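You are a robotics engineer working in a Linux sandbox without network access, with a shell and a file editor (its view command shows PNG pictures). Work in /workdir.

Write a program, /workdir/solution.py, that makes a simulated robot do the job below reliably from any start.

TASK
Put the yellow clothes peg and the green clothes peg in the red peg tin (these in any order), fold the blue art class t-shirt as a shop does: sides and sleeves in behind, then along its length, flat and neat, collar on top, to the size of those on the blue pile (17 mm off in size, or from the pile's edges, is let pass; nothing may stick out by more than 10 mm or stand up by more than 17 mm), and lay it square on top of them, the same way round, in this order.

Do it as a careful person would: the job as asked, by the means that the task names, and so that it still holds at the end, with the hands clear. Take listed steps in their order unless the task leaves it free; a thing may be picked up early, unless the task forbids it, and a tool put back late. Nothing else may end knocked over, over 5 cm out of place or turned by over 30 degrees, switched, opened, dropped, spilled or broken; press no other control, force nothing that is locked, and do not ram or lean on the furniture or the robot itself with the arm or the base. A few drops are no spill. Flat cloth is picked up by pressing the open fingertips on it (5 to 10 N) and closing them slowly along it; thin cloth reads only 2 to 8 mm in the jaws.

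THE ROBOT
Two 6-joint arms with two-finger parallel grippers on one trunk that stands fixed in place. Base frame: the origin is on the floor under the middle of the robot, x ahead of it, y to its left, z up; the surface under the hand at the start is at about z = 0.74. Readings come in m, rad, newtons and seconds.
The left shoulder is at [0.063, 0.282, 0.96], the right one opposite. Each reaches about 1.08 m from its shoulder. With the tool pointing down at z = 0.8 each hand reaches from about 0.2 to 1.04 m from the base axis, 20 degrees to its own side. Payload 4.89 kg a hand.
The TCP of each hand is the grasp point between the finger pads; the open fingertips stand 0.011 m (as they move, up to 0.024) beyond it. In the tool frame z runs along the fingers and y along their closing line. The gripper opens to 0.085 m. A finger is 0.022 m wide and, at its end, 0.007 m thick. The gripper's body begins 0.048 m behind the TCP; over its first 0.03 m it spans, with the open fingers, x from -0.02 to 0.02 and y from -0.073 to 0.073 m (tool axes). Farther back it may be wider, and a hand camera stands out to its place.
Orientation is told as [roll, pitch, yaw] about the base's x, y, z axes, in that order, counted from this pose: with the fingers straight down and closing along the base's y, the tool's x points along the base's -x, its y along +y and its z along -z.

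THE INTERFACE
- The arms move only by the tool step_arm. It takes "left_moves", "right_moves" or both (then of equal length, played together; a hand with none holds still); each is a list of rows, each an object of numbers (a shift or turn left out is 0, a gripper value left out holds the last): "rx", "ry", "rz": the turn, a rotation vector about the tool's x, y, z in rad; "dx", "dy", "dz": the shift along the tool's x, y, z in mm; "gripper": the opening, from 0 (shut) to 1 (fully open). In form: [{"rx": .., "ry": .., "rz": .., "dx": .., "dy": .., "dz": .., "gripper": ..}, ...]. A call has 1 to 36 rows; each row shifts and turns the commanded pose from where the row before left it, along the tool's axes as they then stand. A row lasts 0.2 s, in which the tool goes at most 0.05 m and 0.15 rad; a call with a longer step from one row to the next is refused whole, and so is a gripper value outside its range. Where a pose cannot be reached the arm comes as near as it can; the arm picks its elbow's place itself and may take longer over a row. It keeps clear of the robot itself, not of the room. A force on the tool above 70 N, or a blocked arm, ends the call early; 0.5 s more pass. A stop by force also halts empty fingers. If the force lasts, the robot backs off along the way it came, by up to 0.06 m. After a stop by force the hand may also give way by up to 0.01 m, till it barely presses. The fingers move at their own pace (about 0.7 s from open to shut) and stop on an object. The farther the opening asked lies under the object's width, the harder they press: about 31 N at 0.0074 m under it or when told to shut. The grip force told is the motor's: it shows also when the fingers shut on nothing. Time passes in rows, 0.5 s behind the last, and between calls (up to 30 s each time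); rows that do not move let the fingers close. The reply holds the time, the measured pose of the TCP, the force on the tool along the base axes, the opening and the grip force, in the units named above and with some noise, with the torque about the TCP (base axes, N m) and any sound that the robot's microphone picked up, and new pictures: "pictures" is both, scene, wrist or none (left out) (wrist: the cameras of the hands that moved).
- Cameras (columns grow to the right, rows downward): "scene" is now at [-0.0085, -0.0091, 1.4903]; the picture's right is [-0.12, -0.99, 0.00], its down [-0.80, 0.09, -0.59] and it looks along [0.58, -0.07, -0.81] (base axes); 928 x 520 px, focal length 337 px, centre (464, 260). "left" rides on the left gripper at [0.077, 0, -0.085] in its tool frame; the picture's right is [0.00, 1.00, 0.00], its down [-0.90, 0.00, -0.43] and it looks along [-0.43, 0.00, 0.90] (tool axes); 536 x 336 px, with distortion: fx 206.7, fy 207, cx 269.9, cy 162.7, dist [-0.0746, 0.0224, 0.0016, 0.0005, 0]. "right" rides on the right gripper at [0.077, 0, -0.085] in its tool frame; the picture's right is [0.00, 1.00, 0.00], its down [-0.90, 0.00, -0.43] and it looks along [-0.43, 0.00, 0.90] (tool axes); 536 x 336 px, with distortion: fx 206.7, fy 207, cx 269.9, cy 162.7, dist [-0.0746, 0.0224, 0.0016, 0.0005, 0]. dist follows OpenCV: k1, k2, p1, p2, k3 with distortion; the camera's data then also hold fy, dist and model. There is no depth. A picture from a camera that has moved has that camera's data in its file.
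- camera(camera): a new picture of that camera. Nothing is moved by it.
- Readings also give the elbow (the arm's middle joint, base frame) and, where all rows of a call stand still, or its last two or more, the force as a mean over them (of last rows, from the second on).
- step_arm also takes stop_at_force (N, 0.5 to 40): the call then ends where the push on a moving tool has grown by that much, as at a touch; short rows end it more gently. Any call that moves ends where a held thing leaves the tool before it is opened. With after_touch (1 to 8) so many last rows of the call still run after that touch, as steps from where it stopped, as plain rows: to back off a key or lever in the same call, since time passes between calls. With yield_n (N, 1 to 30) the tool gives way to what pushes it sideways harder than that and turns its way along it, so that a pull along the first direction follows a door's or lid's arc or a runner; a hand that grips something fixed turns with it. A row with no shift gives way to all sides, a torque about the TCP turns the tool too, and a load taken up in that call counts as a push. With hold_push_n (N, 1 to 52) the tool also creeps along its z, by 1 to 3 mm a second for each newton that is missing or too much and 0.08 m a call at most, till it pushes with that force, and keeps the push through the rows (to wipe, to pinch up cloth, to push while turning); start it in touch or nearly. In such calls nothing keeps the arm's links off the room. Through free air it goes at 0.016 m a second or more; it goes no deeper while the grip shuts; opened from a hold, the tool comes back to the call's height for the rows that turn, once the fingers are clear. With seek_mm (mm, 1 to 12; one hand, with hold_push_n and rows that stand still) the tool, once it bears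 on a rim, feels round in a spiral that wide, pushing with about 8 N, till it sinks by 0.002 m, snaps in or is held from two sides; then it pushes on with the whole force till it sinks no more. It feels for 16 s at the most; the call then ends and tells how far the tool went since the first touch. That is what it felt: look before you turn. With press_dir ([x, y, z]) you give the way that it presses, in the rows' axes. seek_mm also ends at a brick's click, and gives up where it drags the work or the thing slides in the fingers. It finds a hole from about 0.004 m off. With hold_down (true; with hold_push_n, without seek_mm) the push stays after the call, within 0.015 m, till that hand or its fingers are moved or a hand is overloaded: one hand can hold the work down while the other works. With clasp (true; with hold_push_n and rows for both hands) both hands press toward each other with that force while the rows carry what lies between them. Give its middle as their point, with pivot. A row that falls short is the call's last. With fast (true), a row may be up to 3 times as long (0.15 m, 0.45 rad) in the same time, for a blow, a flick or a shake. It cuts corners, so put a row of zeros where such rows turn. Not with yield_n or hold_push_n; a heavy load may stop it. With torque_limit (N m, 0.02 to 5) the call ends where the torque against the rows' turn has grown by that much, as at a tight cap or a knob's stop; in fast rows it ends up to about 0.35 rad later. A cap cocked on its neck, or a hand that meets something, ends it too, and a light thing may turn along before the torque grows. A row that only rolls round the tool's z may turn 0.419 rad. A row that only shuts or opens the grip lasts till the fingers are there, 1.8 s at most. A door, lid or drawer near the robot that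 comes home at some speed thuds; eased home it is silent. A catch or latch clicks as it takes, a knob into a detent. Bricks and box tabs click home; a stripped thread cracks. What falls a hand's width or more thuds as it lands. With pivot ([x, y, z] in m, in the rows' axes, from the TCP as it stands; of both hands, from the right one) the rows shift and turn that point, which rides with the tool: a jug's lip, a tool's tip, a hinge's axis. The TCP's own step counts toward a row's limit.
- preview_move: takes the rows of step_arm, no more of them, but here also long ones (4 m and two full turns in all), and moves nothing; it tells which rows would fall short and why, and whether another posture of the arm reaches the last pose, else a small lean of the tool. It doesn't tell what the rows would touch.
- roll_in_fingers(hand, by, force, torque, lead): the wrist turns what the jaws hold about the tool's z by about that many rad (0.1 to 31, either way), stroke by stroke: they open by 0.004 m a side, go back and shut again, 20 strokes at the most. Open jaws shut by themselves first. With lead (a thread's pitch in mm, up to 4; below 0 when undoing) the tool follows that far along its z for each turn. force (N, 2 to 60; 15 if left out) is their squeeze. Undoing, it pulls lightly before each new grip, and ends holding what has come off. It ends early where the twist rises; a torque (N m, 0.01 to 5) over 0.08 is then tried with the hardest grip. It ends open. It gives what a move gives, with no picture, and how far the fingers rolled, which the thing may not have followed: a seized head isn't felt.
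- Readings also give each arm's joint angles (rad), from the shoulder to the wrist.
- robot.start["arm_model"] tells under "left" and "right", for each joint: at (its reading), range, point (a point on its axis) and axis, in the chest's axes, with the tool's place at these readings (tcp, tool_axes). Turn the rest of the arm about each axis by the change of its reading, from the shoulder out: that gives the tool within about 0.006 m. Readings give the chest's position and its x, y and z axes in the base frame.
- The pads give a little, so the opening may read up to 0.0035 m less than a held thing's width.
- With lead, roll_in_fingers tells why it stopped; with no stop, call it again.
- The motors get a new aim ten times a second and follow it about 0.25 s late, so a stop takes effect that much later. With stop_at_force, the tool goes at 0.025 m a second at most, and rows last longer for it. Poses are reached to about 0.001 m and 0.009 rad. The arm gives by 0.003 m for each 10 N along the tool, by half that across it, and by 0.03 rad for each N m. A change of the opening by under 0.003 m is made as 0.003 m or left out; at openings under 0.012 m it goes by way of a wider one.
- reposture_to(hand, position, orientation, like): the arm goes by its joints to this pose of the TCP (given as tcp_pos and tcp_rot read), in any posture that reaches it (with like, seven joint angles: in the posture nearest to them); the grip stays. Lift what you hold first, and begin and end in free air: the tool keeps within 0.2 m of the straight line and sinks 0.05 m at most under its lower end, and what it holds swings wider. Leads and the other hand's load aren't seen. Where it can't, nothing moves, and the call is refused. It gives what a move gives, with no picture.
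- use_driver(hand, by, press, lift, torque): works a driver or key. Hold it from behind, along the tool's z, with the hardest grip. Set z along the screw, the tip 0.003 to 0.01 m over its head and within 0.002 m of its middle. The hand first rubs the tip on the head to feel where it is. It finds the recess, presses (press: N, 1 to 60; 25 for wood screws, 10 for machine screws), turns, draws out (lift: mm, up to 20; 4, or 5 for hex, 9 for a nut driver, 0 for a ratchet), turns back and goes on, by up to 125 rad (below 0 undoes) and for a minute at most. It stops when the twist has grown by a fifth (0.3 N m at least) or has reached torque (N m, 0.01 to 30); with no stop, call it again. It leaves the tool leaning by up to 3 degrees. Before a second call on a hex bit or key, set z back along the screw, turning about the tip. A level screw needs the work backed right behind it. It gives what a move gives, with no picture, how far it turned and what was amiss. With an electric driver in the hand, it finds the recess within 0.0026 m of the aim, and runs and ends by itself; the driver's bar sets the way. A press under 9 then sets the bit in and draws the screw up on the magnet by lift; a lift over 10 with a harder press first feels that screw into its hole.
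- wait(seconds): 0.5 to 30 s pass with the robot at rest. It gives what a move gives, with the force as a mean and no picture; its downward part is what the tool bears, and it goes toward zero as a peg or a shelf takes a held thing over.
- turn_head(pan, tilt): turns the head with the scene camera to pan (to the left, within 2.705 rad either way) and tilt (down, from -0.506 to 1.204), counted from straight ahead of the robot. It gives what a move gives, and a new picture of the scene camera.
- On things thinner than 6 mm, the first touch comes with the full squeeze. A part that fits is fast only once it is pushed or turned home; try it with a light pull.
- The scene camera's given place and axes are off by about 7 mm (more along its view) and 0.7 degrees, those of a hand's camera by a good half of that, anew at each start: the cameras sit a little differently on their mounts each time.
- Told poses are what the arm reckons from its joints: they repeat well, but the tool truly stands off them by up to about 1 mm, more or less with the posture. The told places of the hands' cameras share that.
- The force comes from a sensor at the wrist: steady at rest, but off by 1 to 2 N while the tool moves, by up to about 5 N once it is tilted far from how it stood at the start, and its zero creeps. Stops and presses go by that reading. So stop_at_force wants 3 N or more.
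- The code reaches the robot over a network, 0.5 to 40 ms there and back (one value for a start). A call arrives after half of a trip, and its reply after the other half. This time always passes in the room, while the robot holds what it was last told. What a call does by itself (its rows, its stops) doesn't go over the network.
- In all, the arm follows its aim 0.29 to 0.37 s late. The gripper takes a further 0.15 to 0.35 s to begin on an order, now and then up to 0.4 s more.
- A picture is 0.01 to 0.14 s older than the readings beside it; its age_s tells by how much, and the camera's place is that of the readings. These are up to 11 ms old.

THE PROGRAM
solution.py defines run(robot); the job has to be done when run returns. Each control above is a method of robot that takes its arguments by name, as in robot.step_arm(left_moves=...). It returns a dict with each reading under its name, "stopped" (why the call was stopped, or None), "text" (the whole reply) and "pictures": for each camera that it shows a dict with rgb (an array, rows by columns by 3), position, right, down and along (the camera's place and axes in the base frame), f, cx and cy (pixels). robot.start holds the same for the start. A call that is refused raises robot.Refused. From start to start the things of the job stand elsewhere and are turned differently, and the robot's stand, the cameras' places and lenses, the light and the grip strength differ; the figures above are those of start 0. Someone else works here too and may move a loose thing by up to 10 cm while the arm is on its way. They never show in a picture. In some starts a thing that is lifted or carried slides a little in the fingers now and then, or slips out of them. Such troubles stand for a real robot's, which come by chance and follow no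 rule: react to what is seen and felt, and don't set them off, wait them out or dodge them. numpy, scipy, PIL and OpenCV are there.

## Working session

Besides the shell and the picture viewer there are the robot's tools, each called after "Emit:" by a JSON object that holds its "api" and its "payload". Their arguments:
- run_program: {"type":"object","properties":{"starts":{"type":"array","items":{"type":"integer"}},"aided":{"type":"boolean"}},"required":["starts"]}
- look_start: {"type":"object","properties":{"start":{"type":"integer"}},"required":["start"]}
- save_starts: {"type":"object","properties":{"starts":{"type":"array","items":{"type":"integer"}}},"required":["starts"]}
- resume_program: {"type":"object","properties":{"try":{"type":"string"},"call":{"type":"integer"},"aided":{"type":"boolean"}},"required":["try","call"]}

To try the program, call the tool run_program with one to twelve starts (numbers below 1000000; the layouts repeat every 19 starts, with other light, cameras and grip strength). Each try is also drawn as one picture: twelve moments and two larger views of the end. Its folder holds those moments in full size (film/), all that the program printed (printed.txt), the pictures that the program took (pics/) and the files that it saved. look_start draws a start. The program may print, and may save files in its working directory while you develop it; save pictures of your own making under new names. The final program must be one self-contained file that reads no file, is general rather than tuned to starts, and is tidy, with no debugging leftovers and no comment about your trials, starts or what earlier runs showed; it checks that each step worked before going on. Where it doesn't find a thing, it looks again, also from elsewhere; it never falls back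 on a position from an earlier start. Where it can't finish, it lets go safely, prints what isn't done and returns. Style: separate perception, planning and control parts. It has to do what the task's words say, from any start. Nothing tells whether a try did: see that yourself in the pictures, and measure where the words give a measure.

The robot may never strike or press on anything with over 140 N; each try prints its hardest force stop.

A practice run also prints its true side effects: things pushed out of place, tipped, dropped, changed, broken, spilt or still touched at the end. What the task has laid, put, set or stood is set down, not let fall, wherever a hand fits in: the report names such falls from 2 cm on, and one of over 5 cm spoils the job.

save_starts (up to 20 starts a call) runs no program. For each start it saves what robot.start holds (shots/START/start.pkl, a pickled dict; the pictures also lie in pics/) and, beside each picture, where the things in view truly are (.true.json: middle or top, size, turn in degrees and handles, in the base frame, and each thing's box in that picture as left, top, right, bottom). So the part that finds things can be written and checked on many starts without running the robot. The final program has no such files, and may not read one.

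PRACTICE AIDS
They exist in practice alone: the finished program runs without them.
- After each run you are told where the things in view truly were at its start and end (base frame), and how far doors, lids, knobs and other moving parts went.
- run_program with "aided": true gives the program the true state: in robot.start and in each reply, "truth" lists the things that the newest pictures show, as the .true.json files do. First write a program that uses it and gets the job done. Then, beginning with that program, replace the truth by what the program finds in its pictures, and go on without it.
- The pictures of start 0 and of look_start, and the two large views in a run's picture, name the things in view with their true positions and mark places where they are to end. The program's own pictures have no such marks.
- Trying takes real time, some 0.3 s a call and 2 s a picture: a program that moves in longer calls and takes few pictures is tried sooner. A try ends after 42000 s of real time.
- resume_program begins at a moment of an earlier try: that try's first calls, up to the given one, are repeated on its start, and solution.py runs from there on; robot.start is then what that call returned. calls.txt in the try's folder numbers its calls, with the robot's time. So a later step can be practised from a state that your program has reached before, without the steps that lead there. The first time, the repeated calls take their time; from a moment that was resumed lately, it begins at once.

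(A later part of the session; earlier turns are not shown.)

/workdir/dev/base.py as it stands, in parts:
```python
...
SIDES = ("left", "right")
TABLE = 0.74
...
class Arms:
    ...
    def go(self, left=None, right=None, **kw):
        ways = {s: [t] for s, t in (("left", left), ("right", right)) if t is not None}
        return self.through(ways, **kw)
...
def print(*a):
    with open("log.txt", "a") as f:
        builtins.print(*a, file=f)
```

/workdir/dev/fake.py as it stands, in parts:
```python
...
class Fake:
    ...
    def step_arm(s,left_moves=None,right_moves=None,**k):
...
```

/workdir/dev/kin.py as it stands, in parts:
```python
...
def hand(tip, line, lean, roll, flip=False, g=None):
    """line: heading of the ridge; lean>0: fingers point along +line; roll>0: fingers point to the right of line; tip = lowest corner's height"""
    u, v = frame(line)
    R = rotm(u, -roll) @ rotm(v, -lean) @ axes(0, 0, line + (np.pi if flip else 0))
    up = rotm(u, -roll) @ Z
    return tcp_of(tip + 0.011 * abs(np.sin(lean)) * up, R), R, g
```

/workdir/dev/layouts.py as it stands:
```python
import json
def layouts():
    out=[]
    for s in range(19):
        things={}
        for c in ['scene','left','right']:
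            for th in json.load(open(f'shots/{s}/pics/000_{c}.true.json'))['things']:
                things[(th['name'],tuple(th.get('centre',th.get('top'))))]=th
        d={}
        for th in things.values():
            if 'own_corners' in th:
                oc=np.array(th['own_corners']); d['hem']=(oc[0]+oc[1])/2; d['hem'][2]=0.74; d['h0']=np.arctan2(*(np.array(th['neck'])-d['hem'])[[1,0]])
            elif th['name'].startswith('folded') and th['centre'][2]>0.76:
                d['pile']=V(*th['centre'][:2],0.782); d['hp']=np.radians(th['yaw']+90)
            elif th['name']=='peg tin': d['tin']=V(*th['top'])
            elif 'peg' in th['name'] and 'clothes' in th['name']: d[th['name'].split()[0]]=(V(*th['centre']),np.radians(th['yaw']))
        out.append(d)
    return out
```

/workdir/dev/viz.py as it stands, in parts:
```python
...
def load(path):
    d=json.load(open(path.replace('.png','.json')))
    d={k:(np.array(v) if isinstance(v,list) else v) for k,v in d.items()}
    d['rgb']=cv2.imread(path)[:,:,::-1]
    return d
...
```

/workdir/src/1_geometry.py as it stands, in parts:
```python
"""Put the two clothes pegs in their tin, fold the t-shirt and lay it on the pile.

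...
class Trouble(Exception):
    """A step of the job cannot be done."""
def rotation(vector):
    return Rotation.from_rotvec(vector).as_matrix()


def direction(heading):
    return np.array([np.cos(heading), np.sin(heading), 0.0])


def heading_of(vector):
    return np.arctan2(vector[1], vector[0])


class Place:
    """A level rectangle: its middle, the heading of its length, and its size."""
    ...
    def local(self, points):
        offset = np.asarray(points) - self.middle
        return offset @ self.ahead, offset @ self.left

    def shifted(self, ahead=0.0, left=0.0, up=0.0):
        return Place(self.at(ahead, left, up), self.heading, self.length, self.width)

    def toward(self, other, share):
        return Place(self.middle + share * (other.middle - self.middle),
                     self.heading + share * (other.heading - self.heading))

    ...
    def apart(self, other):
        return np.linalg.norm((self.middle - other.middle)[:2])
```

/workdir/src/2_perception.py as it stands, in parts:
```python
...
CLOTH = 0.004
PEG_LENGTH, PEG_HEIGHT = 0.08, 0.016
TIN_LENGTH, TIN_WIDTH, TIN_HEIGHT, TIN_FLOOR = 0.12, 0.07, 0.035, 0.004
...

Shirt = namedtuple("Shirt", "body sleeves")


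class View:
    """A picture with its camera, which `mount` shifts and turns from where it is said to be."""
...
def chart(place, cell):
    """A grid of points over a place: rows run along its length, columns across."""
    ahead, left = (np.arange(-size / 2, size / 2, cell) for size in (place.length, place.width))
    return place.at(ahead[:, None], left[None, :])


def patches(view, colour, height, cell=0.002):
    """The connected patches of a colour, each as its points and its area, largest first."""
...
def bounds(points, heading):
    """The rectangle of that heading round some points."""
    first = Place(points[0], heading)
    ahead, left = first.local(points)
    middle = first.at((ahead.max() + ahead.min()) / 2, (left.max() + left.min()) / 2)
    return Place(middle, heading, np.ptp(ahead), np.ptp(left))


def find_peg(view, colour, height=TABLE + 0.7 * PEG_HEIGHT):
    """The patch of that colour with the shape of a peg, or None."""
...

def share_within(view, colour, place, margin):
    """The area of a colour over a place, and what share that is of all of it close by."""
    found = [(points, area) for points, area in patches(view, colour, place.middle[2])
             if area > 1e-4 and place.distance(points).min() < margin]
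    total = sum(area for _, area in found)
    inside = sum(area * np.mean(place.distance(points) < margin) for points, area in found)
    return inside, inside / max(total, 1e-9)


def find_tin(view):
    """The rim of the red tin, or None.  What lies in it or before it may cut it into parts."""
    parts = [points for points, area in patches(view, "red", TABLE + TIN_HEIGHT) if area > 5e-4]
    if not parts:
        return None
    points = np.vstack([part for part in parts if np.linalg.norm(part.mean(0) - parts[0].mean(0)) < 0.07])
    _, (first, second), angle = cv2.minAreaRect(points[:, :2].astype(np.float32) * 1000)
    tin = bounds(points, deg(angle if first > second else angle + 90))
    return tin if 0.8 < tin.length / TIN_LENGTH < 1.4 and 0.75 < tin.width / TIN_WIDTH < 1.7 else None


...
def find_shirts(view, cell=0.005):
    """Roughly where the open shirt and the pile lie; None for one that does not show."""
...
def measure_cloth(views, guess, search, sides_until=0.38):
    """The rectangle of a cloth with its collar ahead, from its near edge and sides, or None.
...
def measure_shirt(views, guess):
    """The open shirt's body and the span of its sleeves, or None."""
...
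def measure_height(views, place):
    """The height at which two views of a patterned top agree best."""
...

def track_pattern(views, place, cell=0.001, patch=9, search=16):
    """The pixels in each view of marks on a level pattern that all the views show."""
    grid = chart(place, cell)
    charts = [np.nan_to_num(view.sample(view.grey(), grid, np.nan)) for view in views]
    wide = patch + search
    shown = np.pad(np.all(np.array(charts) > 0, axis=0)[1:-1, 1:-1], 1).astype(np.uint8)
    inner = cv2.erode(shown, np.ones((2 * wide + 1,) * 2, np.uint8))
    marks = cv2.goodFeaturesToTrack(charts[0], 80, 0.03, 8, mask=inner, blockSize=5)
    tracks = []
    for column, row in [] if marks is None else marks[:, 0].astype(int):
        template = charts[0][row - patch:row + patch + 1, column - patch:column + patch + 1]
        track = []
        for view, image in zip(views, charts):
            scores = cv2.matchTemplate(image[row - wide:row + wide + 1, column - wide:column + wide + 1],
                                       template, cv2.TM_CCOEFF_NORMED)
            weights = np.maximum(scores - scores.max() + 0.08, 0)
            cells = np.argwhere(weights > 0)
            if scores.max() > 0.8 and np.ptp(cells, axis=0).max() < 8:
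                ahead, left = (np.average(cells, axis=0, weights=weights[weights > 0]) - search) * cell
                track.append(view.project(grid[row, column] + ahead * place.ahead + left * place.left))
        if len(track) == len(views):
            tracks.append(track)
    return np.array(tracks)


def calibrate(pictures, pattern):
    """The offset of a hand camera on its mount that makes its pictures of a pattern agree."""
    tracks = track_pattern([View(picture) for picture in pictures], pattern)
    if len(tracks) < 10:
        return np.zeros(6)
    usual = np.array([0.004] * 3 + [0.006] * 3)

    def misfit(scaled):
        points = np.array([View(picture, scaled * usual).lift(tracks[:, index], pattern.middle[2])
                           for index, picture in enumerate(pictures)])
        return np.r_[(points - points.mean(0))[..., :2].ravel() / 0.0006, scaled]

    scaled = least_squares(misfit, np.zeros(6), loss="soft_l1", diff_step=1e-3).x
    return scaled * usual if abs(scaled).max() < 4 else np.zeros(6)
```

```bash
cd /workdir && cat > src/3_planning.py <<'EOF'
# ======================================================================================
# Planning: where the arms have room
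# ======================================================================================

SIGN = {"left": 1, "right": -1}
ARM_BASE = {side: np.array([0.06, 0.42 * SIGN[side], 0.96]) for side in SIDES}
UPPER_ARM, FOREARM, WRIST_OFFSET, WRIST_LINK, HAND_LENGTH = 0.425, 0.392, 0.134, 0.1, 0.242
FINGERTIP, FINGER_WIDTH, WIDE_OPEN = 0.024, 0.022, 0.085
HAND_CAMERA = np.array([0.077, 0.0, -0.085])
STAND_EDGE = np.array([0.17, 0.797])  # x and z of the front edge of the robot's stand
PARKED = {side: Pose(np.array([0.55, 0.55 * SIGN[side], 1.03]), FINGERS_DOWN) for side in SIDES}

Arm = namedtuple("Arm", "starts ends radii roll room")


def arm_model(side, pose):
    """An arm's links as capsules, the roll of its wrist, and the room that it has on its own."""
    base, tcp, (x, y, z) = ARM_BASE[side], pose.tcp, pose.axes.T
    wrist = tcp - HAND_LENGTH * z
    sidestep = np.arcsin(min(1.0, WRIST_OFFSET / np.linalg.norm((wrist - base)[:2])))
    swing = heading_of(wrist - base) + SIGN[side] * sidestep
    outward, across = direction(swing), direction(swing + np.pi / 2)
    inward = -SIGN[side] * across
    link = np.cross(z, across)
    bend = np.linalg.norm(link)
    link /= bend
    knuckle = wrist - WRIST_LINK * link
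    forearm_end = knuckle - WRIST_OFFSET * inward
    out, up = (knuckle - base) @ outward, (knuckle - base) @ UP
    span = np.hypot(out, up)
    rise = np.arctan2(up, out) + np.arccos(np.clip((UPPER_ARM ** 2 + span ** 2 - FOREARM ** 2) / (2 * UPPER_ARM * span), -1, 1))
    elbow = base + UPPER_ARM * (np.cos(rise) * outward + np.sin(rise) * UP)
    roll = np.arctan2(-y @ link, -x @ link)
    starts, ends, radii = map(np.array, zip(
        (base + 0.04 * inward, base + 0.158 * inward, 0.06),
        (base + 0.138 * inward, elbow + 0.138 * inward, 0.05),
        (elbow + 0.027 * inward, elbow + 0.147 * inward, 0.055),
        (elbow, forearm_end, 0.04),
        (forearm_end - 0.013 * inward, knuckle, 0.04),
        (knuckle - 0.01 * link, wrist + 0.01 * link, 0.04),
        (wrist - 0.02 * z, tcp - 0.09 * z, 0.042),
        (tcp - 0.065 * z - 0.045 * y, tcp - 0.065 * z + 0.045 * y, 0.022),
        (tcp - 0.05 * z, tcp + 0.012 * z, 0.014),
        (tcp - 0.09 * z + 0.03 * x, tcp - 0.09 * z + 0.08 * x, 0.02)))
    room = min(UPPER_ARM + FOREARM - span,
               0.12 * (deg(168) - abs(roll)),
               0.2 * (bend - 0.3),
               np.linalg.norm((forearm_end - base)[:2]) - 0.17,
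               np.linalg.norm(np.maximum(knuckle[::2] - STAND_EDGE, 0)) - 0.075)
    return Arm(starts, ends, radii, roll, room)


def gap(first, second):
    """The least distance between two arms."""
    one, two = (first.ends - first.starts)[:, None], (second.ends - second.starts)[None]
    offset = first.starts[:, None] - second.starts[None]
    a, b, c, e, f = ((p * q).sum(-1) for p, q in ((one, one), (one, two), (one, offset), (two, two), (two, offset)))
    s = np.clip((b * f - c * e) / np.maximum(a * e - b * b, 1e-12), 0, 1)
    t = np.clip((b * s + f) / e, 0, 1)
    s = np.clip((b * t - c) / a, 0, 1)
    distances = np.linalg.norm(offset + s[..., None] * one - t[..., None] * two, axis=-1)
    return (distances - first.radii[:, None] - second.radii[None]).min()


def slack(poses):
    """The room that the arms have to spare in these poses, a hand that is left out being parked."""
    left, right = (arm_model(side, poses.get(side, PARKED[side])) for side in SIDES)
    return min(left.room, right.room, gap(left, right) - 0.05)


def turn_between(side, start, goal):
    """The swing of the fingers and the spin about them from pose to pose, the way the wrist can go."""
    axis = np.cross(start.axes[:, 2], goal.axes[:, 2])
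    sine = np.linalg.norm(axis)
    swing = axis / max(sine, 1e-9) * np.arctan2(sine, start.axes[:, 2] @ goal.axes[:, 2])
    spin = heading_of(((rotation(swing) @ start.axes).T @ goal.axes)[:, 0])
    unwinding = arm_model(side, start).roll - arm_model(side, goal).roll
    return swing, spin + 2 * np.pi * np.round((unwinding - spin) / (2 * np.pi))


def interpolate(start, goals, step=0.047, turn=0.135):
    """A path in even steps from the hands' poses through some goals, each of them {side: Pose}."""
    path = []
    for goal in goals:
        moves = {side: (goal[side].tcp - start[side].tcp, *turn_between(side, start[side], goal[side])) for side in goal}
        count = int(max(max(np.linalg.norm(shift) / step, np.hypot(np.linalg.norm(swing), spin) / turn)
                        for shift, swing, spin in moves.values())) + 1
        path += [{side: Pose(start[side].tcp + share * shift,
                             rotation(share * swing) @ start[side].axes @ rotation(share * spin * UP), goal[side].grip)
                  for side, (shift, swing, spin) in moves.items()} for share in np.arange(1, count + 1) / count]
        start = goal
    return path


def route(start, goal):
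    """The paths, to be run in turn, of the simplest way through free air that leaves the arms room."""
    left, right = ({side: goal[side]} for side in SIDES)
    ways = ([goal], [left, right], [right, left],
            [{"right": PARKED["right"]}, left, right], [{"left": PARKED["left"]}, right, left], [PARKED, goal])
    enough = min(0.0, slack(start), slack(goal)) - 0.002
    tried = []
    for way in ways:
        now, paths, room = start, [], np.inf
        for leg in way:
            paths.append(interpolate(now, [leg]))
            room = min(room, *(slack({**now, **poses}) for poses in paths[-1]))
            now = {**now, **leg}
        if room > enough:
            return paths
        tried.append((room, paths))
    return max(tried, key=lambda attempt: attempt[0])[1]


def viewpoint(side, target, yaw, distance, aside=0.0):
    """The most upright pose from which a hand's camera sees a point clear of the fingers."""
    hinge = direction(heading_of(target - ARM_BASE[side]) - np.pi / 2)
    for tilt, turned in itertools.product(deg(np.arange(0, 61, 10)), (0, np.pi)):
        sight = rotation(tilt * hinge) @ rotation((yaw + turned) * UP) @ FINGERS_DOWN
        axes = sight @ rotation((0, deg(8), 0))
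        camera = target - distance * sight[:, 2] + aside * direction(yaw + np.pi / 2)
        pose = Pose(camera - axes @ HAND_CAMERA, axes, WIDE_OPEN)
        if slack({side: pose}) > 0.015:
            return pose
    raise Trouble(f"the {side} hand has no view of {np.round(target, 2)}")


def fingers_at(tip, line, lean=0.0, roll=0.0, grip=None):
    """The pose with the fingertips on a point and the jaws closing across a line of that heading.

    The fingers point along the line by `lean`, and to its right by `roll`."""
    rolled = rotation(-roll * direction(line))
    axes = rolled @ rotation(-lean * direction(line + np.pi / 2)) @ rotation(line * UP) @ FINGERS_DOWN
    middle = tip + FINGER_WIDTH / 2 * abs(np.sin(lean)) * rolled[:, 2]
    return Pose(middle - FINGERTIP * axes[:, 2], axes, grip)


def raised(poses, up, grip=None):
    return {side: Pose(pose.tcp + up * UP, pose.axes, grip) for side, pose in poses.items()}


# ======================================================================================
# Planning: the pegs
# ======================================================================================

PEG_OPENING, PEG_SLOT = 0.05, 0.011


class Stance(namedtuple("Stance", "side place lean roll")):
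    """How a hand stands to hold a peg that lies on a place."""

    def pose(self, up=0.0, grip=None):
        tip = self.place.at(up=up + (0.003 if self.lean else 0.005))
        return {self.side: fingers_at(tip, self.place.heading, self.lean, self.roll, grip)}

    def moved_to(self, place):
        turn = (place.heading - self.place.heading + np.pi / 2) % np.pi - np.pi / 2
        return self._replace(place=Place(place.middle, self.place.heading + turn))


def stance_at(side, place, leans=deg((0, 12, -12, 24, -24)), rolls=(0.0,)):
    """The most upright stance of a hand at a peg's place, or None if it is out of reach."""
    for roll, lean in itertools.product(rolls, leans):
        stances = [Stance(side, Place(place.middle, place.heading + turned), lean, roll) for turned in (0, np.pi)]
        for stance in sorted(stances, key=lambda stance: abs(arm_model(side, stance.pose()[side]).roll)):
            if min(slack(stance.pose(up)) for up in (0.0, 0.1)) > 0.015:
                return stance
    return None


def relay_stance(hold, table, things, tin):
    """Where the left hand can set its peg down for the right: a free spot on the way to the tin."""
    spots = chart(table, 0.02).reshape(-1, 3)
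    spots = spots[(np.min([thing.distance(spots) for thing in things], axis=0) > 0.06) & (table.distance(spots) < -0.02)]
    way = np.linalg.norm(spots - hold.place.middle, axis=1) + 0.7 * np.linalg.norm(spots - tin.middle, axis=1)
    for leans, spot in itertools.product(deg([[0], [24]]), spots[np.argsort(way)]):
        place = Place(spot, heading_of(spot - ARM_BASE["right"]))
        stance = stance_at("right", place.shifted(0.015), leans) and stance_at("left", place, [hold.lean])
        if stance:
            return stance
    raise Trouble("there is no free spot that both hands reach")


def carrying_path(start, stance, things):
    """A path to above a stance that keeps the peg low, rising only over things in the way."""
    side = stance.side
    floor = stance.pose()[side].tcp[2] - stance.place.middle[2]
    goals = []
    for poses in interpolate(start, [stance.pose()], step=0.03):
        tcp, axes, _ = poses[side]
        tops = [thing.middle[2] + 0.018 - max(0.0, thing.distance(tcp) - 0.08) for thing in things]
        goals.append({side: Pose(np.r_[tcp[:2], floor + max(TABLE + 0.03, *tops)], axes)})
    first = raised({side: start[side]}, goals[0][side].tcp[2] - start[side].tcp[2])
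    return interpolate(start, [first] + goals, turn=0.14)


# ======================================================================================
# Planning: the folds
# ======================================================================================

class SideFold:
    """Pinch the open shirt along its left fold line, lift it, and lay it in a Z as a strip.

    The hanging right side touches down first and is covered by the middle.  The left side,
    hanging behind the middle, ends up under it too."""

    OPENING = 0.034

    def __init__(self, shirt, width):
        self.length, self.width = shirt.body.length, width
        self.line = shirt.body.shifted(left=width / 2 + 0.002, up=TABLE - shirt.body.middle[2])
        self.hanging = width / 2 + 0.002 + shirt.sleeves
        self.flap = self.hanging - width

    def hands(self, line, left=0.0, up=0.0, roll=0.0, grip=None):
        holds = {"left": (self.length / 2 - 0.053, deg(25)), "right": (0.02 - self.length / 2, 0.0)}
        return {side: fingers_at(line.at(ahead, left, up), line.heading, lean, deg(roll), grip)
                for side, (ahead, lean) in holds.items()}

    def pinch(self):
        return self.hands(self.line, up=0.002, grip=self.OPENING)

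    def lift(self, strip):
        end = strip.shifted(left=self.flap + 0.025 - self.width / 2)
        return [self.hands(self.line.toward(end, way), -0.05 * np.sin(np.pi * rise), (self.hanging + 0.004) * rise)
                for rise, way in ((0.12, 0.0), (0.3, 0.2), (0.5, 0.5), (0.7, 0.8), (0.85, 0.95), (1.0, 1.0))]

    def lay(self, strip):
        width, flap, right_edge = self.width, self.flap, strip.shifted(left=-self.width / 2)
        return [self.hands(right_edge, *stage) for stage in (
            (flap - 0.015, self.hanging - 0.029), (0.3 * flap, width + 0.36 * flap), (-0.02, width - 0.004),
            (0.16 * width, 0.914 * width, 9), (0.4 * width, 0.67 * width, 25), (0.54 * width, 0.4 * width, 45),
            (width - 0.066, 0.052, 52), (width - 0.036, 0.027, 54), (width - 0.014, 0.009, 54))]

    def leave(self, strip):
        return [self.hands(strip.shifted(left=self.width / 2), *stage, grip=0.016) for stage in (
            (-0.01, 0.014, 54), (-0.01, 0.014, 54), (0.019, 0.018, 54), (0.044, 0.09, 30), (0.014, 0.22, 0))]


class LengthFold:
    """Pinch the strip across its middle, let it hang doubled, and lay it on the pile."""

    OPENING, SPREAD = 0.04, 0.036

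    def __init__(self, strip, pile, wider=0.0):
        self.pile, self.spread = pile, self.SPREAD + wider
        self.line = strip.shifted(strip.length / 2 - pile.length - 0.017, up=TABLE - strip.middle[2])

    def hands(self, place, ahead=0.0, up=0.0, roll=0.0, lean=28.0, grip=None):
        return {side: fingers_at(place.at(ahead, sign * self.spread, up), place.heading - sign * np.pi / 2,
                                 deg(lean), -sign * deg(roll), grip) for side, sign in SIGN.items()}

    def pinch(self):
        return self.hands(self.line, up=0.004, grip=self.OPENING)

    def lift(self):
        return [self.hands(self.line, *stage) for stage in (
            (0.02, 0.04, 5), (0.08, 0.12, 25, 30), (0.13, 0.2, 40, 32), (0.13, 0.28, 40, 32))]

    def carry(self):
        start, end = self.line.shifted(0.13, up=0.28), self.pile.shifted(self.pile.length / 2 - 0.005, up=0.24)
        return [self.hands(start.toward(end, share), 0, 0, 40, 32) for share in np.linspace(0, 1, 9)[1:]]

    def lay(self):
        return [self.hands(self.pile.shifted(-self.pile.length / 2), *stage) for stage in (
            (0.22, 0.195, 38, 32), (0.165, 0.16, 32, 32), (0.095, 0.1, 24, 32), (0.04, 0.045, 17, 30),
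            (0.021, 0.02, 15), (0.021, 0.014, 15))]

    def leave(self):
        return [self.hands(self.pile.shifted(-self.pile.length / 2), *stage, grip=0.028) for stage in (
            (0.012, 0.016, 15), (0.012, 0.016, 15), (0.012, 0.016, 15), (-0.002, 0.055, 15), (-0.005, 0.12, 5))]


def place_strip(fold, table, pile, things):
    """Where on the table to lay the strip so that the arms have room for both folds."""
    middles = chart(table, 0.03).reshape(-1, 3)
    options = []
    for heading, middle in itertools.product(deg(np.arange(20, 71, 10)), middles):
        strip = Place(middle, heading, fold.length, fold.width)
        outline = strip.rim(12)
        if table.distance(outline).max() < 0 and min(thing.distance(outline).min() for thing in things) > 0.04:
            options.append((0.03 * strip.apart(fold.line) + 0.01 * abs(heading - deg(50)), strip))
    best = (-0.01, None)
    for cost, strip in sorted(options, key=lambda option: option[0]):
        second = LengthFold(strip, pile)
        score = 0.03 - cost
        for poses in fold.lay(strip)[::-2] + [second.pinch()] + second.lift()[1::2] + fold.lift(strip)[::-2]:
            score = min(score, slack(poses) - cost)
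            if score <= best[0]:
                break
        else:
            best = (score, strip)
    if best[1] is None:
        raise Trouble("there is no room to fold the t-shirt")
    return best[1]


def patting_path(pile):
    """The right hand's poses for patting down the sides and the fold of a shirt on the pile."""
    side, end = pile.width / 2 - 0.02, pile.length / 2 - 0.036
    spots = [(0.06, side), (-0.01, side), (-end, side), (-end, 0.0), (-end, -side), (-0.01, -side), (0.06, -side)]
    return [{"right": fingers_at(pile.at(ahead, left, up), pile.heading + np.pi / 2, grip=0.03)}
            for ahead, left in spots for up in (0.05, 0.006, 0.006, 0.05)]
EOF
cat > src/4_control.py <<'EOF'


# ======================================================================================
# Control
# ======================================================================================

MOST_ROWS = 36
HOLDS_CLOTH, HOLDS_PEG = 0.0015, 0.007


def rows_along(pose, path):
    """The rows of step_arm that lead from a pose through a path."""
    rows = []
    for goal in path:
        shift = 1000 * pose.axes.T @ (goal.tcp - pose.tcp)
        turn = Rotation.from_matrix(pose.axes.T @ goal.axes).as_rotvec()
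        rows.append(dict(zip(("dx", "dy", "dz", "rx", "ry", "rz"), np.r_[shift, turn].tolist())))
        if goal.grip is not None:
            rows[-1]["gripper"] = float(min(goal.grip / WIDE_OPEN, 1.0))
        pose = goal
    return rows


class Arms:
    """The robot's two arms with their cameras."""

    def __init__(self, robot):
        self.robot, self.state = robot, robot.start
        self.mounts = {side: np.zeros(6) for side in SIDES}
        self.shut = set()

    def poses(self, sides=SIDES):
        return {side: Pose(np.array(self.state[f"{side}_tcp_pos"], float),
                           Rotation.from_euler("xyz", self.state[f"{side}_tcp_rot"]).as_matrix() @ FINGERS_DOWN)
                for side in sides}

    def held(self, *sides):
        """The thickness of the thinnest thing that these hands hold."""
        return min(self.state[f"{side}_grip_width"] for side in sides)

    def send(self, rows, **options):
        self.state = self.robot.step_arm(**{f"{side}_moves": rows[side] for side in rows}, **options)
        for side in rows:
            for row in rows[side]:
                if "gripper" in row:
                    (self.shut.discard if row["gripper"] else self.shut.add)(side)

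    def play(self, path, **options):
        """Run a path.  Tells whether it went to its end; a touch or a loss may stop it early."""
        for first in range(0, len(path), MOST_ROWS):
            part = path[first:first + MOST_ROWS]
            self.send({side: rows_along(pose, [poses[side] for poses in part])
                       for side, pose in self.poses(part[0]).items()}, **options)
            if self.state["stopped"]:
                return False
            if any(np.linalg.norm(pose.tcp - part[-1][side].tcp) > 0.015 for side, pose in self.poses(part[0]).items()):
                raise Trouble("an arm does not get where it should")
        return True

    def follow(self, goals, step=0.047, **options):
        return self.play(interpolate(self.poses(), goals, step), **options)

    def move(self, goals, step=0.047):
        """Go through some goals, where nothing should stop the hands."""
        if not self.follow(goals, step):
            raise Trouble(f"the arms were stopped: {self.state['stopped']}")

    def travel(self, goal):
        """Go through free air to these poses, parking the hand that has none."""
        low = {side: raised({side: pose}, TABLE + 0.14 - pose.tcp[2])[side]
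               for side, pose in self.poses().items() if pose.tcp[2] < TABLE + 0.13}
        if low:
            self.move([low])
        for path in route(self.poses(), {**PARKED, **goal}):
            if not self.play(path):
                raise Trouble(f"the arms were stopped: {self.state['stopped']}")

    def lower(self, goal):
        """Go down slowly until the goal or a touch; tells how far above the goal that ended."""
        self.follow([goal], 0.003, stop_at_force=4)
        return max(pose.tcp[2] - goal[side].tcp[2] for side, pose in self.poses(goal).items())

    def set_grip(self, opening, *sides):
        self.send({side: [{"gripper": float(opening / WIDE_OPEN)}, {}] for side in sides})

    def pinch_cloth(self, opening):
        """Press both hands' open fingertips on the cloth and close them along it."""
        self.send({side: [{}, {}] for side in SIDES}, hold_push_n=7)
        self.send({side: [{"gripper": opening / 2 / WIDE_OPEN}, {"gripper": 0.0}] for side in SIDES}, hold_push_n=7)

    def let_go(self):
        """Set down whatever is held, and take the hands away."""
        holding = [side for side in self.shut if self.held(side) > HOLDS_CLOTH]
        if holding:
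            poses = self.poses(holding)
            self.lower(raised(poses, TABLE + FINGERTIP + 0.005 - min(pose.tcp[2] for pose in poses.values())))
            self.set_grip(0.035, *holding)
        self.travel({})

    def view(self, side):
        self.state = self.robot.wait(seconds=0.5)
        return View(self.robot.camera(camera=side)["pictures"][side], self.mounts[side])

    def look(self, side, target, yaw, distance, aside=0.0):
        self.travel({side: viewpoint(side, target, yaw, distance, aside)})
        return self.view(side)

    def lookouts(self):
        """Views of the whole table, one after another: the head's first, then the hands'."""
        self.travel({})
        for pan in (0.0, 0.4, -0.4):
            self.state = self.robot.turn_head(pan=pan, tilt=0.95)
            yield View(self.state["pictures"]["scene"])
        for ahead, left in itertools.product((0.55, 0.8), (0.0, 0.4, -0.4)):
            yield self.look("left" if left > 0 else "right", np.array([ahead, left, TABLE]), 0.0, 0.5)
EOF
cat > src/5_job.py <<'EOF'


# ======================================================================================
# The job
# ======================================================================================

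PEGS = ("yellow", "green")


class Job:
    """The steps of the job, with what is known of the things on the table."""

    def __init__(self, robot):
        self.arms = Arms(robot)
        self.shirt = self.pile = self.tin = None
        self.footprints = []

    # ---- Finding things

    def search(self, finder, name):
        for view in self.arms.lookouts():
            place = finder(view)
            if place:
                return place
        raise Trouble(f"the {name} is nowhere to be seen")

    def locate(self, name, guess, finder, measurer):
        """Measure a thing where it is thought to be, and search for it if it is not there."""
        for _ in range(3):
            found = measurer(guess or self.search(finder, name))
            if found:
                return found
            guess = None
        raise Trouble(f"the {name} cannot be made out")

    def locate_shirt(self, guess):
        def measurer(body):
            body = Place((*body.middle[:2], TABLE + CLOTH), body.heading, body.length, body.width)
            return measure_shirt([self.arms.look(side, body.at(0.13 * SIGN[side]), body.heading, 0.36) for side in SIDES], body)

        self.shirt = self.locate("open t-shirt", guess, lambda view: find_shirts(view)[0], measurer)
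        self.footprints += self.shirt.places()

    def locate_pile(self, guess):
        def measurer(pile):
            return measure_pile([self.arms.look("right", pile.middle, pile.heading + np.pi / 2, 0.36, aside)
                                 for aside in (0.06, -0.06)], pile)

        self.pile = self.locate("pile", guess, lambda view: find_shirts(view)[1], measurer)
        self.footprints.append(self.pile)

    def look_into_tin(self):
        """Find the tin anew; tells where in it each peg lies, or None."""
        def measurer(tin):
            view = self.arms.look("right", tin.middle, tin.heading + np.pi / 2, 0.24)
            tin = find_tin(view)
            return tin and (tin, {colour: peg_in_tin(view, colour, tin) for colour in PEGS})

        self.tin, pegs = self.locate("tin", self.tin, find_tin, measurer)
        self.footprints.append(self.tin)
        return pegs

    def survey(self):
        """Find the shirt and the pile, and calibrate the hands' cameras on the shirt's print."""
        body = self.search(lambda view: find_shirts(view)[0], "open t-shirt")
        pattern = Place(body.at(0.08, up=CLOTH), body.heading, 0.2, 0.24)
        for side in SIDES:
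            outward = heading_of(pattern.middle - ARM_BASE[side])
            views = [self.arms.look(side, pattern.middle, outward + deg(yaw), distance, aside)
                     for yaw, distance, aside in ((-80, 0.34, 0.08), (0, 0.24, 0.0), (80, 0.34, 0.08))]
            self.arms.mounts[side] = calibrate([view.picture for view in views], pattern)
        self.locate_shirt(body)
        self.locate_pile(None)

    def table(self):
        """The part of the table that things have been seen to lie on."""
        known = bounds(np.vstack([place.rim() for place in self.footprints]), 0.0)
        return known.shifted(up=TABLE - known.middle[2])

    def resting(self, peg):
        """A peg's place, at the height of whatever it lies on."""
        beneath = [thing.middle[2] for thing in (self.pile, *self.shirt.places()) if thing.distance(peg.middle) < 0]
        return peg.shifted(up=max([TABLE] + beneath) - peg.middle[2])

    # ---- The pegs

    def pick_peg(self, side, colour, peg):
        """Take a peg, checking its place on the way down.  Gives the stance, or None if it fails."""
        arms, stance = self.arms, stance_at(side, peg)
        if stance is None:
            return None
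        arms.travel(stance.pose(0.11, PEG_OPENING))
        for look in range(6):
            seen = find_peg(arms.view(side), colour, stance.place.middle[2] + PEG_HEIGHT * 0.8)
            if seen is None:
                return None
            error, stance = seen.apart(stance.place), stance.moved_to(self.resting(seen))
            if slack(stance.pose(0.03)) < 0:
                return None
            arms.move([stance.pose(0.03 if error < 0.03 else 0.07)])
            if look and error < 0.004:
                break
        if arms.lower(stance.pose()) < 0.006:
            arms.set_grip(0.0, side)
            if arms.held(side) > HOLDS_PEG:
                return stance
        arms.set_grip(PEG_OPENING, side)
        return None

    def carry_peg(self, stance):
        """Bring the held peg to above a stance; tells whether it is still in the hand."""
        self.arms.play(carrying_path(self.arms.poses(), stance, [self.pile, self.tin]))
        return self.arms.held(stance.side) > HOLDS_PEG and not self.arms.state["stopped"]

    def release_peg(self, side):
        arms = self.arms
        arms.set_grip(max(arms.held(side) + 0.008, 0.02), side)
        arms.move([raised(arms.poses([side]), 0.06)], 0.02)

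    def relay_peg(self, colour, peg, others):
        """Have the left hand set a peg within reach of the right.  Gives its new place, or None."""
        hold = self.pick_peg("left", colour, peg)
        if hold is None:
            return None
        stance = relay_stance(hold, self.table(), [self.pile, self.tin, *self.shirt.places(), *others], self.tin)
        arrived = self.carry_peg(stance)
        if self.arms.held("left") > HOLDS_PEG:
            self.arms.lower(stance.pose(0.001))
        self.release_peg("left")
        return stance.place if arrived else None

    def set_peg_in_tin(self, colour, hold, neighbour):
        """Set the held peg lengthwise in the tin, beside the one that may lie there already."""
        arms = self.arms
        aside = -np.sign(self.tin.local(neighbour)[1]) if neighbour is not None else 1.0
        slot = self.tin.shifted(left=aside * PEG_SLOT, up=TIN_FLOOR - TIN_HEIGHT)
        stance = stance_at("right", slot, [hold.lean], deg((0, 10, -10, 20, -20)))
        if stance is None:
            raise Trouble("the tin is out of reach")
        if self.carry_peg(stance):
            arms.view("right")
            if arms.lower(stance.pose(0.001 if neighbour is None else 0.013)) > 0.012:
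                raise Trouble("the peg does not go into the tin")
        self.release_peg("right")

    def put_pegs_away(self):
        for _ in range(10):
            in_tin = self.look_into_tin()
            loose = {colour: self.resting(self.search(lambda view: find_peg(view, colour), f"{colour} peg"))
                     for colour in PEGS if in_tin[colour] is None}
            if not loose:
                return
            self.footprints += loose.values()
            colour = min(loose, key=lambda colour: loose[colour].apart(self.tin))
            peg = loose.pop(colour)
            if stance_at("right", peg.shifted(0.02)) is None or stance_at("right", peg.shifted(-0.02)) is None:
                peg = self.relay_peg(colour, peg, loose.values())
            hold = peg and self.pick_peg("right", colour, peg)
            if hold:
                self.set_peg_in_tin(colour, hold, next((spot for spot in in_tin.values() if spot is not None), None))
        raise Trouble("the pegs cannot be got into the tin")

    # ---- The t-shirt

    def pinch(self, fold, least):
        """Pinch up the cloth for a fold; if a hand gets too little, let go again and tell so."""
        arms, poses = self.arms, fold.pinch()
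        arms.travel(raised(poses, 0.11, fold.OPENING))
        arms.move([raised(poses, 0.02)])
        arms.move([poses], 0.008)
        arms.pinch_cloth(fold.OPENING)
        if arms.held(*SIDES) > least:
            return True
        arms.set_grip(fold.OPENING, *SIDES)
        return False

    def move_cloth(self, goals, step):
        self.arms.move(goals, step)
        if self.arms.held(*SIDES) < HOLDS_CLOTH:
            raise Trouble("the t-shirt slipped out of a hand")

    def fold_sides(self):
        """Fold the sides and sleeves in behind; gives the place where the strip should lie."""
        for _ in range(3):
            self.locate_shirt(self.shirt.body)
            fold = SideFold(self.shirt, self.pile.width - 0.007)
            strip = place_strip(fold, self.table(), self.pile, [self.pile, self.tin])
            if self.pinch(fold, HOLDS_CLOTH):
                self.move_cloth(fold.lift(strip), 0.04)
                self.move_cloth(fold.lay(strip), 0.023)
                self.arms.move(fold.leave(strip), 0.035)
                return strip
        raise Trouble("the open t-shirt cannot be pinched up")

    def locate_strip(self, guess):
        guess = guess.shifted(up=TABLE + 2 * CLOTH - guess.middle[2])
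        for side in ("right", "left"):
            strip = measure_cloth([self.arms.look(side, guess.middle, guess.heading + np.pi / 2, 0.38)], guess, 0.03)
            if strip:
                return strip
        raise Trouble("the sides of the t-shirt did not fold in straight")

    def fold_onto_pile(self, strip):
        """Fold the strip along its length while laying it on the pile."""
        for wider in (0.0, 0.005, 0.01):
            self.locate_pile(self.pile)
            strip = self.locate_strip(strip)
            fold = LengthFold(strip, self.pile, wider)
            if self.pinch(fold, 0.005):
                self.move_cloth(fold.lift(), 0.035)
                self.move_cloth(fold.carry(), 0.04)
                self.move_cloth(fold.lay(), 0.022)
                self.arms.move(fold.leave(), 0.02)
                return
        raise Trouble("the layers of the t-shirt cannot be pinched up together")

    def pat_flat(self):
        path = patting_path(self.pile)
        self.arms.travel(raised(path[0], 0.06, 0.03))
        self.arms.move(path)

    def fold_shirt(self):
        self.fold_onto_pile(self.fold_sides())
        self.pat_flat()


def run(robot):
    job = Job(robot)
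    to_do = {"put the pegs in the tin": job.put_pegs_away, "fold the t-shirt and lay it on the pile": job.fold_shirt}
    try:
        job.survey()
        for name, step in list(to_do.items()):
            step()
            del to_do[name]
        job.arms.travel({})
        print("Done: the pegs are in the tin and the t-shirt lies folded on the pile.")
    except (Trouble, robot.Refused) as trouble:
        print(f"Stopped, as {trouble}.  Not done: {'; '.join(to_do) or 'take the hands away'}.")
        try:
            job.arms.let_go()
        except (Trouble, robot.Refused) as further:
            print(f"The hands could not be taken away, as {further}.")
EOF
python - <<'EOF'
import re
p='/workdir/src/2_perception.py'
s=open(p).read()
s=s.replace('''Shirt = namedtuple("Shirt", "body sleeves")
''','''
class Shirt(namedtuple("Shirt", "body sleeves")):
    """The open shirt: the place of its body, and how far its sleeves reach to each side."""

    def places(self):
        body = self.body
        return [body, Place(body.at(0.25 * body.length), body.heading, 0.45 * body.length, 2 * self.sleeves)]
''')
a=s.index('def share_within'); b=s.index('def find_tin')
s=s[:a]+'''def peg_in_tin(view, colour, tin):
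    """The middle of what shows of a peg that lies wholly within the tin, or None."""
    parts = [points for points, area in patches(view, colour, TABLE + PEG_HEIGHT)
             if area > 5e-5 and tin.distance(points).min() < 0]
    points = np.vstack(parts or [np.zeros((0, 3))])
    return points.mean(0) if len(points) > 50 and np.mean(tin.distance(points) < 0) > 0.97 else None


'''+s[b:]
s=s.replace('''def track_pattern''','''def measure_pile(views, guess):
    """The top of the pile from two views, or None.  Its rounded edges show a little below the top."""
    top = measure_height(views, guess)
    pile = measure_cloth(views, guess.shifted(up=top - 0.009 - guess.middle[2]), 0.035)
    return pile and pile.shifted(up=0.009)


def track_pattern''')
s=s.replace('''scaled = least_squares(misfit, np.zeros(6), loss="soft_l1", diff_step=1e-3).x''','''scaled = least_squares(misfit, np.zeros(6), loss="soft_l1").x''')
open(p,'w').write(s.rstrip('\n')+'\n\n\n')
EOF
cat src/*.py > /tmp/sol.py && python -c "
import sys; sys.path.insert(0,'/tmp'); import sol" && wc /tmp/sol.py
```

```text
 1028  5744 49088 /tmp/sol.py
```

```bash
cd /workdir && cat > dev/dry.py <<'EOF'
import sys,pickle,json,time,types
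import numpy as np
from scipy.spatial.transform import Rotation as Rot
import glob
S=types.ModuleType('S'); exec(''.join(open(f).read() for f in sorted(glob.glob('src/*.py'))),S.__dict__)
V=lambda *a:np.array(a,float)
exec(open('dev/layouts.py').read()); L=layouts()
class Refused(Exception): pass
class Fake:
    Refused=Refused
    def __init__(s,n,jit=None):
        s.start=pickle.load(open(f'shots/{n}/start.pkl','rb')); s.L=l=L[n%19]
        s.P={k:S.Pose(np.array(s.start[k+'_tcp_pos']),Rot.from_euler('xyz',s.start[k+'_tcp_rot']).as_matrix()@S.FINGERS_DOWN) for k in S.SIDES}
        s.pegs={c:S.Place(l[c][0],l[c][1],0.08,0.021) for c in S.PEGS}; s.w=dict(left=.085,right=.085); s.hold={}; s.t=0; s.n=0; s.pics=0; s.out=[]; s.calls=[]
        s.tin=S.Place(V(*l['tin'][:2],0.775),-np.pi/2,.12,.07)
        if jit is not None:
            r=np.random.default_rng(jit)
            for p in s.pegs.values(): p.middle[:2]+=r.uniform([-0.06,0],[0.07,0.07]); p.__init__(p.middle,r.uniform(-3,3),.08,.021)
    def state(s):
        d=dict(s.start,text='',clock=s.t,stopped=None)
        for h in S.SIDES:
            d[h+'_tcp_pos']=s.P[h].tcp.tolist(); d[h+'_tcp_rot']=Rot.from_matrix(s.P[h].axes@S.FINGERS_DOWN).as_euler('xyz').tolist(); d[h+'_grip_width']=s.w[h]
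        return d
    def step_arm(s,left_moves=None,right_moves=None,**k):
        M=dict(left=left_moves,right=right_moves); n=len(left_moves or right_moves); m=9; assert 1<=n<=36; path=[]
        for i in range(n):
            for h in S.SIDES:
                if M[h]:
                    w=M[h][i]; p,R,_=s.P[h]; d=np.array([w.get(a,0) for a in('dx','dy','dz')])/1000; r=np.array([w.get(a,0) for a in('rx','ry','rz')])
                    assert np.linalg.norm(d)<0.0495 and np.linalg.norm(r)<0.145,(d,r)
                    s.P[h]=S.Pose(p+R@d,R@Rot.from_rotvec(r).as_matrix()); tip=s.P[h].tcp+0.024*s.P[h].axes[:,2]
                    if h in s.hold: s.pegs[s.hold[h]]=S.Place(tip,S.heading_of(s.P[h].axes[:,0]),.08,.021)
                    if 'gripper' in w:
                        s.w[h]=w['gripper']*.085; s.hold.pop(h,None)
                        if w['gripper']==0:
                            s.w[h]=0.006
                            for c,pg in s.pegs.items():
                                if np.linalg.norm(pg.middle-tip)<0.02: s.hold[h]=c; s.w[h]=0.015
            m=min(m,S.slack(s.P)); path.append(dict(s.P))
        s.n+=1; s.t+=0.2*n+0.5; s.calls.append(path)
        if m<0.0: s.out.append(f'call {s.n} {sys._getframe(4).f_code.co_name}/{sys._getframe(5).f_code.co_name} {m:.3f}')
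        return s.state()
    def wait(s,seconds): s.t+=seconds; return s.state()
    def camera(s,camera): s.pics+=1; return s.state()
    def turn_head(s,**k): s.pics+=1; return s.state()
def dry(n,jit=None,verbose=True):
    f=Fake(n,jit); l=f.L; info={}
    body=S.Place(l['hem']+0.224*S.direction(l['h0'])+0.004*S.UP,l['h0'],.448,.332); pile=S.Place(l['pile'],l['hp'],.229,.189)
    S.find_shirts=lambda v:(body,pile); S.measure_shirt=lambda v,g:S.Shirt(body,.256); S.measure_pile=lambda v,g:pile
    S.find_tin=lambda v:f.tin; S.find_peg=lambda v,c,h=0:f.pegs[c]; S.calibrate=lambda p,q:np.zeros(6)
    S.peg_in_tin=lambda v,c,t:(f.pegs[c].middle if t.distance(f.pegs[c].middle)<0 else None)
    def mc(v,g,s): info['strip']=(g.middle[:2].round(2).tolist(),round(np.degrees(g.heading))); return g
    S.measure_cloth=mc; S.print=lambda *a:info.setdefault('end',a[0][:70])
    if not hasattr(S,'rs'): S.rs=S.relay_stance
    def rs(*a):
        r=S.rs(*a); info.setdefault('relay',[]).append(r.place.middle[:2].round(2).tolist()); return r
    S.relay_stance=rs
    t=time.time(); S.run(f)
    if verbose: print(n,'t=%.0f calls %d pics %d cpu %.0f'%(f.t,f.n,f.pics,time.time()-t),info,f.out)
    return f
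if __name__=='__main__':
    for n in (map(int,sys.argv[1:]) if len(sys.argv)>1 else range(19)): dry(n)
EOF
python dev/dry.py
```

```text
0 t=176 calls 65 pics 30 cpu 1 {'strip': ([0.6, 0.07], 50), 'end': 'Done: the pegs are in the tin and the t-shirt lies folded on the pile.'} ['call 61 move/fold_onto_pile -0.011']
1 t=178 calls 65 pics 30 cpu 1 {'strip': ([0.7, 0.07], 50), 'end': 'Done: the pegs are in the tin and the t-shirt lies folded on the pile.'} []
2 t=212 calls 85 pics 34 cpu 1 {'relay': [[0.6, 0.27], [0.6, 0.27]], 'strip': ([0.72, 0.13], 50), 'end': 'Done: the pegs are in the tin and the t-shirt lies folded on the pile.'} []
3 t=201 calls 75 pics 32 cpu 1 {'relay': [[0.75, -0.15]], 'strip': ([0.75, 0.1], 50), 'end': 'Done: the pegs are in the tin and the t-shirt lies folded on the pile.'} []
4 t=194 calls 75 pics 32 cpu 1 {'relay': [[0.64, 0.23]], 'strip': ([0.74, 0.09], 50), 'end': 'Done: the pegs are in the tin and the t-shirt lies folded on the pile.'} []
5 t=210 calls 85 pics 34 cpu 1 {'relay': [[0.47, 0.08], [0.47, 0.08]], 'strip': ([0.69, 0.21], 50), 'end': 'Done: the pegs are in the tin and the t-shirt lies folded on the pile.'} []
6 t=216 calls 85 pics 34 cpu 1 {'relay': [[0.47, 0.35], [0.71, -0.09]], 'strip': ([0.69, 0.2], 50), 'end': 'Done: the pegs are in the tin and the t-shirt lies folded on the pile.'} []
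7 t=217 calls 85 pics 34 cpu 1 {'relay': [[0.62, 0.26], [0.62, 0.26]], 'strip': ([0.78, 0.17], 30), 'end': 'Done: the pegs are in the tin and the t-shirt lies folded on the pile.'} []
8 t=139 calls 52 pics 29 cpu 0 {'relay': [[0.64, 0.24]], 'end': 'Stopped, as there is no room to fold the t-shirt.  Not done: fold the '} []
9 t=67 calls 25 pics 18 cpu 0 {'end': 'Stopped, as there is no free spot that both hands reach.  Not done: pu'} []
10 t=193 calls 75 pics 32 cpu 1 {'relay': [[0.56, 0.31]], 'strip': ([0.7, 0.12], 50), 'end': 'Done: the pegs are in the tin and the t-shirt lies folded on the pile.'} []
11 t=177 calls 65 pics 30 cpu 1 {'strip': ([0.7, 0.1], 50), 'end': 'Done: the pegs are in the tin and the t-shirt lies folded on the pile.'} []
12 t=185 calls 75 pics 32 cpu 1 {'relay': [[0.49, 0.35]], 'strip': ([0.6, 0.19], 60), 'end': 'Done: the pegs are in the tin and the t-shirt lies folded on the pile.'} ['call 59 move/fold_sides -0.021', 'call 70 move/move_cloth -0.043', 'call 71 move/fold_onto_pile -0.069', 'call 72 pat_flat/fold_shirt -0.010']
13 t=214 calls 85 pics 34 cpu 1 {'relay': [[0.58, 0.37], [0.62, 0.39]], 'strip': ([0.74, 0.18], 40), 'end': 'Done: the pegs are in the tin and the t-shirt lies folded on the pile.'} []
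14 t=179 calls 65 pics 30 cpu 1 {'strip': ([0.69, 0.1], 50), 'end': 'Done: the pegs are in the tin and the t-shirt lies folded on the pile.'} []
15 t=179 calls 65 pics 30 cpu 1 {'strip': ([0.65, 0.05], 50), 'end': 'Done: the pegs are in the tin and the t-shirt lies folded on the pile.'} []
16 t=196 calls 75 pics 32 cpu 1 {'relay': [[0.57, 0.27]], 'strip': ([0.75, 0.11], 50), 'end': 'Done: the pegs are in the tin and the t-shirt lies folded on the pile.'} []
17 t=213 calls 85 pics 34 cpu 1 {'relay': [[0.62, 0.26], [0.62, 0.26]], 'strip': ([0.78, 0.15], 30), 'end': 'Done: the pegs are in the tin and the t-shirt lies folded on the pile.'} []
18 t=213 calls 85 pics 34 cpu 1 {'relay': [[0.71, -0.08], [0.73, -0.1]], 'strip': ([0.75, 0.18], 40), 'end': 'Done: the pegs are in the tin and the t-shirt lies folded on the pile.'} []
```

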